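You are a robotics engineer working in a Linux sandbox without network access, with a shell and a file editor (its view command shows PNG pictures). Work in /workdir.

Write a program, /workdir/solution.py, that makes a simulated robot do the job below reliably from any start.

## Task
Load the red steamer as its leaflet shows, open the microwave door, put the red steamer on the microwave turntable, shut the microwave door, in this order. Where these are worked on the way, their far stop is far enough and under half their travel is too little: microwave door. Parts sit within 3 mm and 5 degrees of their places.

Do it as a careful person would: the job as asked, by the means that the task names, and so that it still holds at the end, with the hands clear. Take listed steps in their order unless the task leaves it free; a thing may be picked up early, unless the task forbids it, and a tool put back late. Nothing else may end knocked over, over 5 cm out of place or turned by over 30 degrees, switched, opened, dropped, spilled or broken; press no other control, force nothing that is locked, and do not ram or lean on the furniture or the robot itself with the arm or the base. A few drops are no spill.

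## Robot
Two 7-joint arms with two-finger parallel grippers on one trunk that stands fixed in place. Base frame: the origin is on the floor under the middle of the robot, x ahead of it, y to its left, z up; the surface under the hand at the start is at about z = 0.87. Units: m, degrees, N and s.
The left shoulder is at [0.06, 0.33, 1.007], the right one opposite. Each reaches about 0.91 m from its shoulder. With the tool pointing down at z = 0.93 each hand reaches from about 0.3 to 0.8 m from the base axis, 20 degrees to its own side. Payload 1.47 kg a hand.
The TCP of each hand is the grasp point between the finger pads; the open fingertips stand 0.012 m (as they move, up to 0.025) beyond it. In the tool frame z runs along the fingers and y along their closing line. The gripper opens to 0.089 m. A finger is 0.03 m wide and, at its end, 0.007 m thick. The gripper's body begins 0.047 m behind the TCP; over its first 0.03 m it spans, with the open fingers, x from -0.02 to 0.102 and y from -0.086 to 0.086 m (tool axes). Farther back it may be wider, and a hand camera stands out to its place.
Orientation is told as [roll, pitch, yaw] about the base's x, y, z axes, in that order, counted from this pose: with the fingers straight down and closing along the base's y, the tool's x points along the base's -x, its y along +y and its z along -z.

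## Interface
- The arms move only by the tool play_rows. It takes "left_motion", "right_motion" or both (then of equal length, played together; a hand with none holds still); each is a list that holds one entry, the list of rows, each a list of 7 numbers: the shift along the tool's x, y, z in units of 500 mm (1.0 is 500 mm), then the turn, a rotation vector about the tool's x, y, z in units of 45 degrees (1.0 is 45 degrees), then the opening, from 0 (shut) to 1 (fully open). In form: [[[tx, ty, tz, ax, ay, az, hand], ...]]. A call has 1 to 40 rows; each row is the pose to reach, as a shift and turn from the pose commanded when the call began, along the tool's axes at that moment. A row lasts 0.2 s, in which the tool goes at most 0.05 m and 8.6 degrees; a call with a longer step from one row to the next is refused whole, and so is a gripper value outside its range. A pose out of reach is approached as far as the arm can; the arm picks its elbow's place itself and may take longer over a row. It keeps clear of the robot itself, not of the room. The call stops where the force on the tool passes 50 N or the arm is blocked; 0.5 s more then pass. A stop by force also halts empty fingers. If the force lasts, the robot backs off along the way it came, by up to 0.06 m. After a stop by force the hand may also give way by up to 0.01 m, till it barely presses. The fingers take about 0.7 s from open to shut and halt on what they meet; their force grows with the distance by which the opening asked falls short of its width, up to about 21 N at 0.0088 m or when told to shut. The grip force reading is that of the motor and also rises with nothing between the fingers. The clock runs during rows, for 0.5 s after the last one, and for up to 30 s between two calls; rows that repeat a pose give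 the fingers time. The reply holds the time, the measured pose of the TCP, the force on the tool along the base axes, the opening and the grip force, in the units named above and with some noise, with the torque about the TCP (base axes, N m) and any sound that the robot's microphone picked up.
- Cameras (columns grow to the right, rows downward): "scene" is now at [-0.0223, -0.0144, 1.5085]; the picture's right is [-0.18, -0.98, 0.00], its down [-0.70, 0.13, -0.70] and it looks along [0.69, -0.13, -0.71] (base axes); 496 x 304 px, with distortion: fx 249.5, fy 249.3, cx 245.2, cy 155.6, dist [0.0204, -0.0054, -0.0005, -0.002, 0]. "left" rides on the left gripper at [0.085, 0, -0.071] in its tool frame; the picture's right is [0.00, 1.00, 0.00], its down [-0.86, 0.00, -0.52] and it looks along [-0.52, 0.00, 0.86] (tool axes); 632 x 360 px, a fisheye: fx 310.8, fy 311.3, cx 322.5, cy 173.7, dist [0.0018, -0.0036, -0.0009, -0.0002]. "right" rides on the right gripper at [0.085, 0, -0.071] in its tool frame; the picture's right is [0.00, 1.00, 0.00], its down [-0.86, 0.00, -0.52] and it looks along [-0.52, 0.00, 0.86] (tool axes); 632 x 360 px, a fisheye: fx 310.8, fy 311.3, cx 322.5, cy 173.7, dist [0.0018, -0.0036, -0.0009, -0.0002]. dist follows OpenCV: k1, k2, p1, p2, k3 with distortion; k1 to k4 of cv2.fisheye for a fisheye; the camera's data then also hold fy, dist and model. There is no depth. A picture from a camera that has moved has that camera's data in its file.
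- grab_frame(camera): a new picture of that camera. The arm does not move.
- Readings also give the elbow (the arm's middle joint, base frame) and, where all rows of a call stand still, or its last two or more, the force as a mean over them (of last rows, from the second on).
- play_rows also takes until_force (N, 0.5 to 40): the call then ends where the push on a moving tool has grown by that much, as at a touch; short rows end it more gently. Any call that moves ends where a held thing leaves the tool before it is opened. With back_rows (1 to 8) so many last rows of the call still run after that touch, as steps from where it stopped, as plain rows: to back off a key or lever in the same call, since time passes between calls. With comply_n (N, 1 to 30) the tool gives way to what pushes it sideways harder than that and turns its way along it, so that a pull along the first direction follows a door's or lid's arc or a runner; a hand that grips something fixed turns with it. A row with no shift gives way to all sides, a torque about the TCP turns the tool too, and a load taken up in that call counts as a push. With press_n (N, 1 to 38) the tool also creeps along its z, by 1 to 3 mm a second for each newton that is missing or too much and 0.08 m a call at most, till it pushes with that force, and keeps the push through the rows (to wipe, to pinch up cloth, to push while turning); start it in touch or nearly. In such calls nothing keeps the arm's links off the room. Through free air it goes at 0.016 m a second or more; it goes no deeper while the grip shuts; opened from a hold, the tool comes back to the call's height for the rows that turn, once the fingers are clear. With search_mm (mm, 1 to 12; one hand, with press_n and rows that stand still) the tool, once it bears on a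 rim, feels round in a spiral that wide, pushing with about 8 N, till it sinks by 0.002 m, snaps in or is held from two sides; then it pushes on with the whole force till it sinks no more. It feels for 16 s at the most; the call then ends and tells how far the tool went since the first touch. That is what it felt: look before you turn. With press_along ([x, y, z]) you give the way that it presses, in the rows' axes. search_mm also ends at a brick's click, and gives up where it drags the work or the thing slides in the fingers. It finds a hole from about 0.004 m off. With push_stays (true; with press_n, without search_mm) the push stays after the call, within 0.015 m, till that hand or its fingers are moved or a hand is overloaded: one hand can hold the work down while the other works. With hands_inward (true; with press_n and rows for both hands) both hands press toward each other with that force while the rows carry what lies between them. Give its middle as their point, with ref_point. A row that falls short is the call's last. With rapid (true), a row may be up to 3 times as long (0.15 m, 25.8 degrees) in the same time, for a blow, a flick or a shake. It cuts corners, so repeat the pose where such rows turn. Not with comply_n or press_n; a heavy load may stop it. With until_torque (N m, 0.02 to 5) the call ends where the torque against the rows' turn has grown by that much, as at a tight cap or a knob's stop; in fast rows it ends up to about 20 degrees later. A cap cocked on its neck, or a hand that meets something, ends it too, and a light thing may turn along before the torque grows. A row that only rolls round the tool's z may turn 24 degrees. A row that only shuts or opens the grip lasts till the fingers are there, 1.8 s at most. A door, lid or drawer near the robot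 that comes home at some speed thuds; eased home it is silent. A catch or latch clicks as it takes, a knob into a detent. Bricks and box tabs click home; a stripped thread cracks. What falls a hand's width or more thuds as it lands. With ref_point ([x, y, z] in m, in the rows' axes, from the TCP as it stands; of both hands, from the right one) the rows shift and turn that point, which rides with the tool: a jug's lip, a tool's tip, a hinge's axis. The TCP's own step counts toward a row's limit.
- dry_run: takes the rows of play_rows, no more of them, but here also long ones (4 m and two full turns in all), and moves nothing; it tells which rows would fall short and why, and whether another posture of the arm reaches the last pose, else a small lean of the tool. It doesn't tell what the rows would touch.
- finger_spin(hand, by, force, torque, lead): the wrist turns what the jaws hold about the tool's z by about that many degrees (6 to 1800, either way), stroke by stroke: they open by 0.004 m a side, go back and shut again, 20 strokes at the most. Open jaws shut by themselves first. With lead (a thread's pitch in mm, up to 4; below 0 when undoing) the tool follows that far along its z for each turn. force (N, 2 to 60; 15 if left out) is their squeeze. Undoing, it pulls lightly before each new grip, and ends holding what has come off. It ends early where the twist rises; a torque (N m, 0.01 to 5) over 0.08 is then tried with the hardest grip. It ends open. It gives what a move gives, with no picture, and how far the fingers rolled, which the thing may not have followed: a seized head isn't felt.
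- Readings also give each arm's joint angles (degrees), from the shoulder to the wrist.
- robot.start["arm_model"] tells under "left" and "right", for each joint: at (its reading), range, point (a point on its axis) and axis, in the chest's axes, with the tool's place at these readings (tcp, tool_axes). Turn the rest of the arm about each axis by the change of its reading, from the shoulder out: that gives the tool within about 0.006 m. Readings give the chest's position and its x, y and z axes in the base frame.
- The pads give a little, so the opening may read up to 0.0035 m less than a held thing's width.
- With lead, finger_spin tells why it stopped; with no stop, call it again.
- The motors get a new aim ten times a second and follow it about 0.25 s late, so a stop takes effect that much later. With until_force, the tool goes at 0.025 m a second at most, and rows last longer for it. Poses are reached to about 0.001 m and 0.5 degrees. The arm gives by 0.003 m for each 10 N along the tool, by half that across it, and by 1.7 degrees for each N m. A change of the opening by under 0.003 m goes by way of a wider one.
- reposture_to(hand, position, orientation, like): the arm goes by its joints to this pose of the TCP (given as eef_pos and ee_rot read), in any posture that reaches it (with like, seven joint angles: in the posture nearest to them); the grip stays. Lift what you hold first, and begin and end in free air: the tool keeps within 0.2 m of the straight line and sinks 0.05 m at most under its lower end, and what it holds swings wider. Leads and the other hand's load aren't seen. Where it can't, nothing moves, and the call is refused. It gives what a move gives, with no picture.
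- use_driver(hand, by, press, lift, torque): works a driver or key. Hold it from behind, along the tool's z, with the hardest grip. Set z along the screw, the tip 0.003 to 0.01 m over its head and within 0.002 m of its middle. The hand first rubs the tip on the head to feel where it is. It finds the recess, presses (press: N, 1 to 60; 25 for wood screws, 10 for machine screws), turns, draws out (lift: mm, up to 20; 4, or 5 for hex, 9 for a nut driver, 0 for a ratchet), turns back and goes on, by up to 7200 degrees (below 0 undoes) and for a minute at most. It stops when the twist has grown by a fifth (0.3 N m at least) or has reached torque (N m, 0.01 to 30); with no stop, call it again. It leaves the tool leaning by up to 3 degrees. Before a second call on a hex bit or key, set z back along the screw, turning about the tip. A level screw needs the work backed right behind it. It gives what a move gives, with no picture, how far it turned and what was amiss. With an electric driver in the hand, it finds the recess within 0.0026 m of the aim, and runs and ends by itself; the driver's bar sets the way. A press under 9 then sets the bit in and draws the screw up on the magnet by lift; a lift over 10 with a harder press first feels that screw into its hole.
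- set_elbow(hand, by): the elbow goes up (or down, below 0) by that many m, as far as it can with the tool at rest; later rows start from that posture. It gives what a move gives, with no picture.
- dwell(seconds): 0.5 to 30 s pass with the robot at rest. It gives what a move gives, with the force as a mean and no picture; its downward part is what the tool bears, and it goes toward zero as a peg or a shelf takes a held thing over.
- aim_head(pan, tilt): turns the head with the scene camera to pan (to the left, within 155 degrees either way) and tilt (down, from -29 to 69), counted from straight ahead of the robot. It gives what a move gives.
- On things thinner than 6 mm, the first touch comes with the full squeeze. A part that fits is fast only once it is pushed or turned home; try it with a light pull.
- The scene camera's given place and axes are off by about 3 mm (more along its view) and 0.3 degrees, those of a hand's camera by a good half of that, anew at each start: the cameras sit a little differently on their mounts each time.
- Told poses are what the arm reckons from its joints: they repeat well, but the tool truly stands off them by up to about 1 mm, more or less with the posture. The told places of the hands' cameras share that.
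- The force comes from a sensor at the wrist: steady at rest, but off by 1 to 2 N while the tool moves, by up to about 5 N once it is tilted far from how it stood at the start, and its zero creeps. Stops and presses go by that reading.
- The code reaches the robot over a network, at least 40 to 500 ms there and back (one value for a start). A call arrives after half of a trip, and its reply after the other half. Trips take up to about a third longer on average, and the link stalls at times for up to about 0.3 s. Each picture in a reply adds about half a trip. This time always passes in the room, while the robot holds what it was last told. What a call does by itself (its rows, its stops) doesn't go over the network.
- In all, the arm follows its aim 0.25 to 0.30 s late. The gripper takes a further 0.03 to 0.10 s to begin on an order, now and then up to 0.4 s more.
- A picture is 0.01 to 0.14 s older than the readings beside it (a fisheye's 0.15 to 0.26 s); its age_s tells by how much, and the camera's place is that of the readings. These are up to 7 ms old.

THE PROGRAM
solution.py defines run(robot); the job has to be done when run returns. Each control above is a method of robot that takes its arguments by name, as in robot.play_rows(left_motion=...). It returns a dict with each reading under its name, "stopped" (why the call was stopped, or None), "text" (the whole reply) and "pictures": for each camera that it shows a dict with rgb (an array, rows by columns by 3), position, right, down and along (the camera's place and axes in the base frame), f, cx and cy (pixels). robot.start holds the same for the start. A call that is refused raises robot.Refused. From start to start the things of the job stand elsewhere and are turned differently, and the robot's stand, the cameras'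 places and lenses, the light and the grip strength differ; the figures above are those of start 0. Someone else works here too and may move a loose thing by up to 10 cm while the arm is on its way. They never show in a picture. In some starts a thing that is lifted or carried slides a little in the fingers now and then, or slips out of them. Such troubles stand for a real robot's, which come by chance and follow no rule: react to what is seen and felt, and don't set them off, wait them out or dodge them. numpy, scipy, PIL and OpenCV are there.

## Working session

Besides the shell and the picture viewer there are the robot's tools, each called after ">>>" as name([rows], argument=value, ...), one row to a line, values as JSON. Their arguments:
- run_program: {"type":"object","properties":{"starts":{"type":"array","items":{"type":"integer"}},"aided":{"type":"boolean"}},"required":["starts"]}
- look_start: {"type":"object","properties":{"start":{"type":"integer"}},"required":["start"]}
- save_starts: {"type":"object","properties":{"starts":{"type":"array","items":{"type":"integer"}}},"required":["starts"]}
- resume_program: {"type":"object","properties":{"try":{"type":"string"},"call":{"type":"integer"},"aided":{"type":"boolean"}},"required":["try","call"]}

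Start 0 reads:
time_s: 0.0
left_eef_pos: [0.3196, -0.0178, 1.1915]
left_ee_rot: [0.0, 0.0, 0.0]
left_force: [0.0, 0.0, 0.0]
left_ft_torque: [0.0, 0.0, 0.0]
left_width: 0.0888
left_gripper_force: 0.1
left_joint angles: [49.7, -3.6, 3.4, 83.6, 0.2, 100.0, -127.0]
left_elbow: [0.08, 0.302, 1.303]
right_eef_pos: [0.3438, -0.3705, 1.2207]
right_ee_rot: [0.0, 0.0, 0.0]
right_force: [0.0, 0.0, 0.0]
right_ft_torque: [0.0, 0.0, 0.0]
right_width: 0.0888
right_gripper_force: 0.1
right_joint angles: [-67.4, -37.7, 30.6, 99.3, 19.8, 113.0, 145.7]
right_elbow: [0.03, -0.1869, 1.266]
chest position: [0.0, 0.0002, 1.0071]
chest axes: [[1.0, -0.0002, 0.0], [0.0002, 1.0, 0.0], [0.0, 0.0, 1.0]]
head pan, tilt: [-10.3, 45.4]
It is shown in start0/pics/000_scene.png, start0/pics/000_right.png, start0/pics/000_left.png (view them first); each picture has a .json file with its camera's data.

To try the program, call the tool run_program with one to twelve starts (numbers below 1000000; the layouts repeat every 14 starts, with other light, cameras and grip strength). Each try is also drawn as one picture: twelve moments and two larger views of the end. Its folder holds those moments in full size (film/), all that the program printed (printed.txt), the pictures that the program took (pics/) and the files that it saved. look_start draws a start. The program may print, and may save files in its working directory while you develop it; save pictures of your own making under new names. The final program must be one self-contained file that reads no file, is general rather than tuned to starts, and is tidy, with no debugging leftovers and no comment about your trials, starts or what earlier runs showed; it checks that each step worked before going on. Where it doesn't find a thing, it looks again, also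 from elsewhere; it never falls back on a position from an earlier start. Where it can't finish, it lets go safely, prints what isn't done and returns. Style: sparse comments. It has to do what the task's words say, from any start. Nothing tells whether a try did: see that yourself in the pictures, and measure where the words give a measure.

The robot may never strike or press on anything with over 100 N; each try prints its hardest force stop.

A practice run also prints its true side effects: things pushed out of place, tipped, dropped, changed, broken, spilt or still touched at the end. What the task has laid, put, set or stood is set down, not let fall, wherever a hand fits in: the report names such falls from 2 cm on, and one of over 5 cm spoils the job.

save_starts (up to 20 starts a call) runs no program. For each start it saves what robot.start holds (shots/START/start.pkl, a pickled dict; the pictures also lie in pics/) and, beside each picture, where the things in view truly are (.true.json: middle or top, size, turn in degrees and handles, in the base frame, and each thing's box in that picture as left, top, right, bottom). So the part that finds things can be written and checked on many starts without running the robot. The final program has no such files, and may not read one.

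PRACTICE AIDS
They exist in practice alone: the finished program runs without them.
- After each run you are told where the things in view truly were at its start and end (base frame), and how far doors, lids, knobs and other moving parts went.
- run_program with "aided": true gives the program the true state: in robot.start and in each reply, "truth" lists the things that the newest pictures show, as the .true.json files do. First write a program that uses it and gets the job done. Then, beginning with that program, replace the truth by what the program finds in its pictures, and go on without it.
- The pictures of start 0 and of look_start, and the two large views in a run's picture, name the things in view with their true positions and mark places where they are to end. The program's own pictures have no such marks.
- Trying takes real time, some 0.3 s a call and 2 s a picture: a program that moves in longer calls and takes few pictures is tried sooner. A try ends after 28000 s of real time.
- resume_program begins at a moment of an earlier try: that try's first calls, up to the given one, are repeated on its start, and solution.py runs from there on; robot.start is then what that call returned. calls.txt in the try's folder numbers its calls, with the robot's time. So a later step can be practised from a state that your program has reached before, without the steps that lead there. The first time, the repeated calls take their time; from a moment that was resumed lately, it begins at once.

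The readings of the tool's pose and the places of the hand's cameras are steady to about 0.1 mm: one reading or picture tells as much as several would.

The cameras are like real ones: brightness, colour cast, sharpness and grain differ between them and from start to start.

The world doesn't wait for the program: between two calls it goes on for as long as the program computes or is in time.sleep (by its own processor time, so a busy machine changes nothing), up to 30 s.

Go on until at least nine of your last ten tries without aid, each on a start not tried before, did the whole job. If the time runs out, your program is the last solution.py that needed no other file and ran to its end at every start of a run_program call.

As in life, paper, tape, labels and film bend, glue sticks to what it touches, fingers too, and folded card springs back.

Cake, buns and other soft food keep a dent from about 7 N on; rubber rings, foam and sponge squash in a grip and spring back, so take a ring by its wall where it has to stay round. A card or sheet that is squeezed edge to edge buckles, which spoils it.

```bash
cd /workdir; ls -laR . | head -50; cat start0/pics/*.json; nproc; free -g; python3 -c "import cv2, scipy, numpy; print(cv2.__version__, scipy.__version__, numpy.__version__)"
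```

```text
.:
total 16
drwxr-xr-x  4 agent agent 4096 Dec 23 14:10 .
drwxr-xr-x 22 root  root  4096 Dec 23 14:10 ..
drwxr-xr-x  2 agent agent 4096 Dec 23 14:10 pics
drwxr-xr-x  3 agent agent 4096 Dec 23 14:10 start0

./pics:
total 8
drwxr-xr-x 2 agent agent 4096 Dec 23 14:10 .
drwxr-xr-x 4 agent agent 4096 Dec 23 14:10 ..

./start0:
total 12
drwxr-xr-x 3 agent agent 4096 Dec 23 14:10 .
drwxr-xr-x 4 agent agent 4096 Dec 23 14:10 ..
drwxr-xr-x 2 agent agent 4096 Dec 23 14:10 pics

./start0/pics:
total 932
drwxr-xr-x 2 agent agent   4096 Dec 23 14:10 .
drwxr-xr-x 3 agent agent   4096 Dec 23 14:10 ..
-rw-r--r-- 1 agent agent    274 Jan  1  1970 000_left.json
-rw-r--r-- 1 agent agent 340871 Jan  1  1970 000_left.png
-rw-r--r-- 1 agent agent    272 Jan  1  1970 000_right.json
-rw-r--r-- 1 agent agent 333505 Jan  1  1970 000_right.png
-rw-r--r-- 1 agent agent    278 Jan  1  1970 000_scene.json
-rw-r--r-- 1 agent agent 250599 Jan  1  1970 000_scene.png
{"position": [0.2346, -0.0178, 1.2605], "right": [0.0002, 1.0, 0.0008], "down": [0.8547, -0.0005, 0.5192], "along": [0.5192, 0.0006, -0.8547], "f": 310.8, "cx": 322.5, "cy": 173.7, "fy": 311.3, "dist": [0.0018, -0.0036, -0.0009, -0.0002], "model": "fisheye", "age_s": 0.198}{"position": [0.2591, -0.3699, 1.2915], "right": [-0.0006, 1.0, -0.0], "down": [0.8547, 0.0006, 0.5191], "along": [0.5191, 0.0003, -0.8547], "f": 310.8, "cx": 322.5, "cy": 173.7, "fy": 311.3, "dist": [0.0018, -0.0036, -0.0009, -0.0002], "model": "fisheye", "age_s": 0.232}{"position": [-0.0223, -0.0144, 1.5085], "right": [-0.1784, -0.9839, 0.0], "down": [-0.7005, 0.127, -0.7023], "along": [0.691, -0.1253, -0.7119], "f": 249.5, "cx": 245.2, "cy": 155.6, "fy": 249.3, "dist": [0.0204, -0.0054, -0.0005, -0.002, 0], "model": "radial", "age_s": 0.089}2
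               total        used        free      shared  buff/cache   available
Mem:               3           0           3           0           0           3
Swap:              0           0           0
4.12.0 1.16.1 2.3.5
```

View /workdir/start0/pics/000_scene.png

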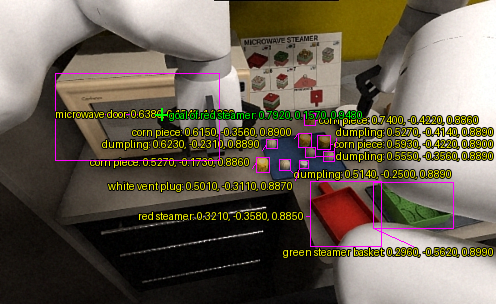

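View /workdir/start0/pics/000_right.png

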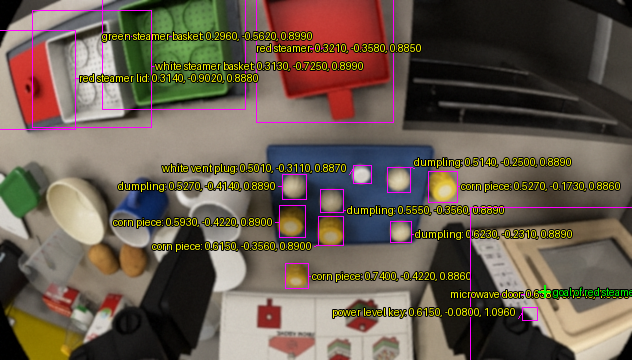

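View /workdir/start0/pics/000_left.png

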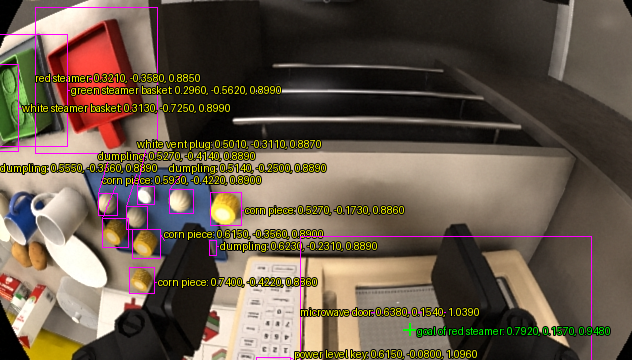

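>>> save_starts(starts=[0,1,2,3,4,5,6,7,8,9,10,11,12,13])

```text
shots/0: start.pkl, pics/000_scene.true.json, pics/000_right.true.json, pics/000_left.true.json
shots/1: start.pkl, pics/000_scene.true.json, pics/000_right.true.json, pics/000_left.true.json
shots/2: start.pkl, pics/000_scene.true.json, pics/000_right.true.json, pics/000_left.true.json
shots/3: start.pkl, pics/000_scene.true.json, pics/000_right.true.json, pics/000_left.true.json
shots/4: start.pkl, pics/000_scene.true.json, pics/000_right.true.json, pics/000_left.true.json
shots/5: start.pkl, pics/000_scene.true.json, pics/000_right.true.json, pics/000_left.true.json
shots/6: start.pkl, pics/000_scene.true.json, pics/000_right.true.json, pics/000_left.true.json
shots/7: start.pkl, pics/000_scene.true.json, pics/000_right.true.json, pics/000_left.true.json
shots/8: start.pkl, pics/000_scene.true.json, pics/000_right.true.json, pics/000_left.true.json
shots/9: start.pkl, pics/000_scene.true.json, pics/000_right.true.json, pics/000_left.true.json
shots/10: start.pkl, pics/000_scene.true.json, pics/000_right.true.json, pics/000_left.true.json
shots/11: start.pkl, pics/000_scene.true.json, pics/000_right.true.json, pics/000_left.true.json
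shots/12: start.pkl, pics/000_scene.true.json, pics/000_right.true.json, pics/000_left.true.json
shots/13: start.pkl, pics/000_scene.true.json, pics/000_right.true.json, pics/000_left.true.json
```

```bash
cd /workdir; ls shots/0 shots/0/pics; cat shots/0/pics/*.true.json; python3 -c "
import pickle
d=pickle.load(open('shots/0/start.pkl','rb'))
for k,v in d.items():
    if k!='pictures': print(k,':',v)
for k,v in d['pictures'].items(): print(k,{a:(b if a!='rgb' else b.shape) for a,b in v.items()})
"
```

```text
shots/0:
pics
start.pkl

shots/0/pics:
000_left.json
000_left.png
000_left.true.json
000_right.json
000_right.png
000_right.true.json
000_scene.json
000_scene.png
000_scene.true.json
{"time_s": 0.0, "things": [{"name": "red steamer", "centre": [0.321, -0.358, 0.885], "size": [0.14, 0.184, 0.03], "yaw": 101.0, "tilt": 0, "foot_top_z": [0.87, 0.9], "handles": [[0.392, -0.344, 0.887]], "box": [35, 7, 157, 153]}, {"name": "green steamer basket", "centre": [0.296, -0.562, 0.899], "size": [0.14, 0.14, 0.05], "yaw": -87.0, "tilt": 0, "foot_top_z": [0.874, 0.924], "box": [-26, 34, 67, 146]}, {"name": "corn piece", "centre": [0.527, -0.173, 0.886], "size": [0.041, 0.041, 0.032], "yaw": 15.0, "tilt": 0, "foot_top_z": [0.87, 0.902], "box": [210, 192, 241, 225]}, {"name": "corn piece", "centre": [0.74, -0.422, 0.886], "size": [0.041, 0.041, 0.032], "yaw": 59.0, "tilt": 0, "foot_top_z": [0.87, 0.902], "box": [129, 267, 154, 293]}, {"name": "corn piece", "centre": [0.615, -0.356, 0.89], "size": [0.041, 0.041, 0.032], "yaw": -90.0, "tilt": 0, "foot_top_z": [0.874, 0.906], "box": [132, 229, 160, 258]}, {"name": "corn piece", "centre": [0.593, -0.422, 0.89], "size": [0.041, 0.041, 0.032], "yaw": 123.0, "tilt": 0, "foot_top_z": [0.874, 0.906], "box": [102, 218, 128, 247]}, {"name":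 "white steamer basket", "centre": [0.313, -0.725, 0.899], "size": [0.14, 0.14, 0.05], "yaw": -180.0, "tilt": 0, "foot_top_z": [0.874, 0.924], "box": [-27, 64, 18, 151]}, {"name": "dumpling", "centre": [0.623, -0.231, 0.889], "size": [0.036, 0.036, 0.03], "yaw": 147.0, "tilt": 0, "foot_top_z": [0.874, 0.904], "box": [209, 240, 216, 255]}, {"name": "dumpling", "centre": [0.514, -0.25, 0.889], "size": [0.036, 0.036, 0.03], "yaw": -25.0, "tilt": 0, "foot_top_z": [0.874, 0.904], "box": [169, 189, 193, 213]}, {"name": "dumpling", "centre": [0.555, -0.356, 0.889], "size": [0.036, 0.036, 0.03], "yaw": -90.0, "tilt": 0, "foot_top_z": [0.874, 0.904], "box": [126, 206, 147, 229]}, {"name": "dumpling", "centre": [0.527, -0.414, 0.889], "size": [0.036, 0.036, 0.03], "yaw": -109.0, "tilt": 0, "foot_top_z": [0.874, 0.904], "box": [98, 193, 117, 215]}, {"name": "red steamer lid", "centre": [0.314, -0.902, 0.888], "size": [0.14, 0.14, 0.028], "yaw": -87.0, "tilt": 0, "foot_top_z": [0.874, 0.902]}, {"name": "white vent plug", "centre": [0.501, -0.311, 0.887], "size": [0.026, 0.026, 0.026], "yaw": 140.0, "tilt": 0, "foot_top_z": [0.874, 0.9], "box": [137, 186, 154, 204]}, {"name": "microwave door", "centre": [0.638, 0.154, 1.039], "handles": [[0.619, -0.021, 1.034]], "moves": "turns", "axis": [0.0, 0.0, -1.0], "pivot": [0.634, 0.351, 1.04], "now": 0.0, "shut_open": [0.0, 100.0], "box": [300, 236, 591, 391]}, {"name": "microwave turntable", "top": [0.792, 0.157, 0.948], "size": [0.2, 0.2], "yaw": -90.0}, {"name": "power level key", "centre": [0.615, -0.08, 1.096], "handles": [[0.614, -0.08, 1.096]], "moves": "slides", "axis": [1.0, -0.01, 0.0], "now": -0.0, "shut_open": [0.0, 0.001], "box": [256, 357, 290, 370]}]}{"time_s": 0.0, "things": [{"name": "red steamer", "centre": [0.321, -0.358,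 0.885], "size": [0.14, 0.184, 0.03], "yaw": 101.0, "tilt": 0, "foot_top_z": [0.87, 0.9], "handles": [[0.392, -0.344, 0.887]], "box": [256, -24, 393, 122]}, {"name": "green steamer basket", "centre": [0.296, -0.562, 0.899], "size": [0.14, 0.14, 0.05], "yaw": -87.0, "tilt": 0, "foot_top_z": [0.874, 0.924], "box": [102, -21, 245, 109]}, {"name": "corn piece", "centre": [0.527, -0.173, 0.886], "size": [0.041, 0.041, 0.032], "yaw": 15.0, "tilt": 0, "foot_top_z": [0.87, 0.902], "box": [428, 171, 457, 202]}, {"name": "corn piece", "centre": [0.74, -0.422, 0.886], "size": [0.041, 0.041, 0.032], "yaw": 59.0, "tilt": 0, "foot_top_z": [0.87, 0.902], "box": [285, 263, 308, 288]}, {"name": "corn piece", "centre": [0.615, -0.356, 0.89], "size": [0.041, 0.041, 0.032], "yaw": -90.0, "tilt": 0, "foot_top_z": [0.874, 0.906], "box": [318, 216, 343, 245]}, {"name": "corn piece", "centre": [0.593, -0.422, 0.89], "size": [0.041, 0.041, 0.032], "yaw": 123.0, "tilt": 0, "foot_top_z": [0.874, 0.906], "box": [279, 205, 305, 237]}, {"name": "white steamer basket", "centre": [0.313, -0.725, 0.899], "size": [0.14, 0.14, 0.05], "yaw": -180.0, "tilt": 0, "foot_top_z": [0.874, 0.924], "box": [32, 10, 151, 127]}, {"name": "dumpling", "centre": [0.623, -0.231, 0.889], "size": [0.036, 0.036, 0.03], "yaw": 147.0, "tilt": 0, "foot_top_z": [0.874, 0.904], "box": [390, 221, 411, 242]}, {"name": "dumpling", "centre": [0.514, -0.25, 0.889], "size": [0.036, 0.036, 0.03], "yaw": -25.0, "tilt": 0, "foot_top_z": [0.874, 0.904], "box": [387, 167, 410, 192]}, {"name": "dumpling", "centre": [0.555, -0.356, 0.889], "size": [0.036, 0.036, 0.03], "yaw": -90.0, "tilt": 0, "foot_top_z": [0.874, 0.904], "box": [320, 189, 343, 212]}, {"name": "dumpling", "centre": [0.527, -0.414, 0.889], "size": [0.036, 0.036, 0.03], "yaw":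 -109.0, "tilt": 0, "foot_top_z": [0.874, 0.904], "box": [282, 174, 306, 199]}, {"name": "red steamer lid", "centre": [0.314, -0.902, 0.888], "size": [0.14, 0.14, 0.028], "yaw": -87.0, "tilt": 0, "foot_top_z": [0.874, 0.902], "box": [-1, 30, 75, 129]}, {"name": "white vent plug", "centre": [0.501, -0.311, 0.887], "size": [0.026, 0.026, 0.026], "yaw": 140.0, "tilt": 0, "foot_top_z": [0.874, 0.9], "box": [353, 165, 371, 183]}, {"name": "microwave door", "centre": [0.638, 0.154, 1.039], "handles": [[0.619, -0.021, 1.034]], "moves": "turns", "axis": [0.0, 0.0, -1.0], "pivot": [0.634, 0.351, 1.04], "now": 0.0, "shut_open": [0.0, 100.0], "box": [470, 207, 672, 387]}, {"name": "microwave turntable", "top": [0.792, 0.157, 0.948], "size": [0.2, 0.2], "yaw": -90.0}, {"name": "power level key", "centre": [0.615, -0.08, 1.096], "handles": [[0.614, -0.08, 1.096]], "moves": "slides", "axis": [1.0, -0.01, 0.0], "now": -0.0, "shut_open": [0.0, 0.001], "box": [522, 307, 537, 320]}]}{"time_s": 0.0, "things": [{"name": "red steamer", "centre": [0.321, -0.358, 0.885], "size": [0.14, 0.184, 0.03], "yaw": 101.0, "tilt": 0, "foot_top_z": [0.87, 0.9], "handles": [[0.392, -0.344, 0.887]], "box": [310, 181, 381, 246]}, {"name": "green steamer basket", "centre": [0.296, -0.562, 0.899], "size": [0.14, 0.14, 0.05], "yaw": -87.0, "tilt": 0, "foot_top_z": [0.874, 0.924], "box": [373, 182, 453, 228]}, {"name": "corn piece", "centre": [0.527, -0.173, 0.886], "size": [0.041, 0.041, 0.032], "yaw": 15.0, "tilt": 0, "foot_top_z": [0.87, 0.902], "box": [256, 157, 269, 172]}, {"name": "corn piece", "centre": [0.74, -0.422, 0.886], "size": [0.041, 0.041, 0.032], "yaw": 59.0, "tilt": 0, "foot_top_z": [0.87, 0.902], "box": [304, 113, 315, 125]}, {"name": "corn piece", "centre": [0.615, -0.356, 0.89], "size": [0.041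, 0.041, 0.032], "yaw": -90.0, "tilt": 0, "foot_top_z": [0.874, 0.906], "box": [298, 133, 311, 147]}, {"name": "corn piece", "centre": [0.593, -0.422, 0.89], "size": [0.041, 0.041, 0.032], "yaw": 123.0, "tilt": 0, "foot_top_z": [0.874, 0.906], "box": [317, 135, 330, 149]}, {"name": "white steamer basket", "centre": [0.313, -0.725, 0.899], "size": [0.14, 0.14, 0.05], "yaw": -180.0, "tilt": 0, "foot_top_z": [0.874, 0.924]}, {"name": "dumpling", "centre": [0.623, -0.231, 0.889], "size": [0.036, 0.036, 0.03], "yaw": 147.0, "tilt": 0, "foot_top_z": [0.874, 0.904], "box": [266, 139, 277, 148]}, {"name": "dumpling", "centre": [0.514, -0.25, 0.889], "size": [0.036, 0.036, 0.03], "yaw": -25.0, "tilt": 0, "foot_top_z": [0.874, 0.904], "box": [279, 159, 290, 170]}, {"name": "dumpling", "centre": [0.555, -0.356, 0.889], "size": [0.036, 0.036, 0.03], "yaw": -90.0, "tilt": 0, "foot_top_z": [0.874, 0.904], "box": [305, 147, 315, 157]}, {"name": "dumpling", "centre": [0.527, -0.414, 0.889], "size": [0.036, 0.036, 0.03], "yaw": -109.0, "tilt": 0, "foot_top_z": [0.874, 0.904], "box": [323, 151, 334, 161]}, {"name": "red steamer lid", "centre": [0.314, -0.902, 0.888], "size": [0.14, 0.14, 0.028], "yaw": -87.0, "tilt": 0, "foot_top_z": [0.874, 0.902]}, {"name": "white vent plug", "centre": [0.501, -0.311, 0.887], "size": [0.026, 0.026, 0.026], "yaw": 140.0, "tilt": 0, "foot_top_z": [0.874, 0.9], "box": [299, 160, 308, 168]}, {"name": "microwave door", "centre": [0.638, 0.154, 1.039], "handles": [[0.619, -0.021, 1.034]], "moves": "turns", "axis": [0.0, 0.0, -1.0], "pivot": [0.634, 0.351, 1.04], "now": 0.0, "shut_open": [0.0, 100.0], "box": [55, 73, 219, 160]}, {"name": "microwave turntable", "top": [0.792, 0.157, 0.948], "size": [0.2, 0.2], "yaw": -90.0}, {"name": "power level key", "centre":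 [0.615, -0.08, 1.096], "handles": [[0.614, -0.08, 1.096]], "moves": "slides", "axis": [1.0, -0.01, 0.0], "now": -0.0, "shut_open": [0.0, 0.001]}]}stopped : None
text : time_s: 0.0
left_eef_pos: [0.3196, -0.0178, 1.1915]
left_ee_rot: [0.0, 0.0, 0.0]
left_force: [0.0, 0.0, 0.0]
left_ft_torque: [0.0, 0.0, 0.0]
left_width: 0.0888
left_gripper_force: 0.1
left_joint angles: [49.7, -3.6, 3.4, 83.6, 0.2, 100.0, -127.0]
left_elbow: [0.08, 0.302, 1.303]
right_eef_pos: [0.3438, -0.3705, 1.2207]
right_ee_rot: [0.0, 0.0, 0.0]
right_force: [0.0, 0.0, 0.0]
right_ft_torque: [0.0, 0.0, 0.0]
right_width: 0.0888
right_gripper_force: 0.1
right_joint angles: [-67.4, -37.7, 30.6, 99.3, 19.8, 113.0, 145.7]
right_elbow: [0.03, -0.1869, 1.266]
chest position: [0.0, 0.0002, 1.0071]
chest axes: [[1.0, -0.0002, 0.0], [0.0002, 1.0, 0.0], [0.0, 0.0, 1.0]]
head pan, tilt: [-10.3, 45.4]
time_s : 0.0
left_eef_pos : [0.3196, -0.0178, 1.1915]
left_ee_rot : [0.0, 0.0, 0.0]
left_force : [0.0, 0.0, 0.0]
left_ft_torque : [0.0, 0.0, 0.0]
left_width : 0.0888
left_gripper_force : 0.1
left_joint angles : [49.7, -3.6, 3.4, 83.6, 0.2, 100.0, -127.0]
left_elbow : [0.08, 0.302, 1.303]
right_eef_pos : [0.3438, -0.3705, 1.2207]
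right_ee_rot : [0.0, 0.0, 0.0]
right_force : [0.0, 0.0, 0.0]
right_ft_torque : [0.0, 0.0, 0.0]
right_width : 0.0888
right_gripper_force : 0.1
right_joint angles : [-67.4, -37.7, 30.6, 99.3, 19.8, 113.0, 145.7]
right_elbow : [0.03, -0.1869, 1.266]
chest position : [0.0, 0.0002, 1.0071]
chest axes : [[1.0, -0.0002, 0.0], [0.0002, 1.0, 0.0], [0.0, 0.0, 1.0]]
head pan, tilt : [-10.3, 45.4]
arm_model : {'left': {'at': [49.69, -3.6, 3.36, 83.61, 0.19, 100.0, -126.95], 'range': [[-175.0, 175.0], [-116.0, 118.0], [-175.0, 175.0], [-3.0, 181.0], [-175.0, 175.0], [-95.0, 178.0], [-175.0, 175.0]], 'point': [[0.06, 0.33, 0.0], [0.06, 0.33, 0.0], [0.0481, 0.344, 0.2924], [0.0796, 0.3021, 0.2957], [0.2739, 0.043, 0.4314], [0.2739, 0.043, 0.4314], [0.3196, -0.0177, 0.3343]], 'axis': [[0.0, 0.0, -1.0], [0.7626, 0.6469, 0.0], [0.0406, -0.0478, -0.998], [0.7992, 0.6011, 0.0037], [-0.5915, 0.7875, -0.1732], [0.7995, 0.6007, 0.0004], [-0.0001, -0.0005, 1.0]], 'slides': [False, False, False, False, False, False, False], 'tcp': [0.3196, -0.0176, 0.1845], 'tool_axes': [[-1.0, 0.0007, -0.0001], [0.0007, 1.0, 0.0005], [0.0001, 0.0005, -1.0]]}, 'right': {'at': [-67.43, -37.69, 30.6, 99.32, 19.75, 113.02, 145.66], 'range': [[-175.0, 175.0], [-116.0, 118.0], [-175.0, 175.0], [-3.0, 181.0], [-175.0, 175.0], [-95.0, 178.0], [-175.0, 175.0]], 'point': [[0.06, -0.33, 0.0], [0.06, -0.33, 0.0], [-0.0088, -0.1646, 0.2318], [0.0296, -0.1873, 0.2595], [0.2811, -0.3274, 0.4606], [0.2811, -0.3274, 0.4606], [0.3439, -0.3704, 0.3636]], 'axis': [[0.0, 0.0, 1.0], [0.9234, 0.3839, 0.0], [-0.2347, 0.5646, 0.7913], [0.6402, 0.7023, -0.3112], [0.7598, -0.5193, 0.3911], [0.5643, 0.8256, -0.0002], [-0.0001, -0.0002, -1.0]], 'slides': [False, False, False, False, False, False, False], 'tcp': [0.3438, -0.3704, 0.2138], 'tool_axes':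 [[-1.0, 0.0003, 0.0001], [0.0003, 1.0, -0.0002], [-0.0001, -0.0002, -1.0]]}}
scene {'position': array([-0.0223, -0.0144,  1.5085]), 'right': array([-0.1784, -0.9839,  0.    ]), 'down': array([-0.7005,  0.127 , -0.7023]), 'along': array([ 0.691 , -0.1253, -0.7119]), 'f': 249.5, 'cx': 245.2, 'cy': 155.6, 'fy': 249.3, 'dist': array([ 0.0204, -0.0054, -0.0005, -0.002 ,  0.    ]), 'model': 'radial', 'age_s': 0.089, 'rgb': (304, 496, 3)}
right {'position': array([ 0.2591, -0.3699,  1.2915]), 'right': array([-6.e-04,  1.e+00, -0.e+00]), 'down': array([8.547e-01, 6.000e-04, 5.191e-01]), 'along': array([ 5.191e-01,  3.000e-04, -8.547e-01]), 'f': 310.8, 'cx': 322.5, 'cy': 173.7, 'fy': 311.3, 'dist': array([ 0.0018, -0.0036, -0.0009, -0.0002]), 'model': 'fisheye', 'age_s': 0.232, 'rgb': (360, 632, 3)}
left {'position': array([ 0.2346, -0.0178,  1.2605]), 'right': array([2.e-04, 1.e+00, 8.e-04]), 'down': array([ 8.547e-01, -5.000e-04,  5.192e-01]), 'along': array([ 5.192e-01,  6.000e-04, -8.547e-01]), 'f': 310.8, 'cx': 322.5, 'cy': 173.7, 'fy': 311.3, 'dist': array([ 0.0018, -0.0036, -0.0009, -0.0002]), 'model': 'fisheye', 'age_s': 0.198, 'rgb': (360, 632, 3)}
```

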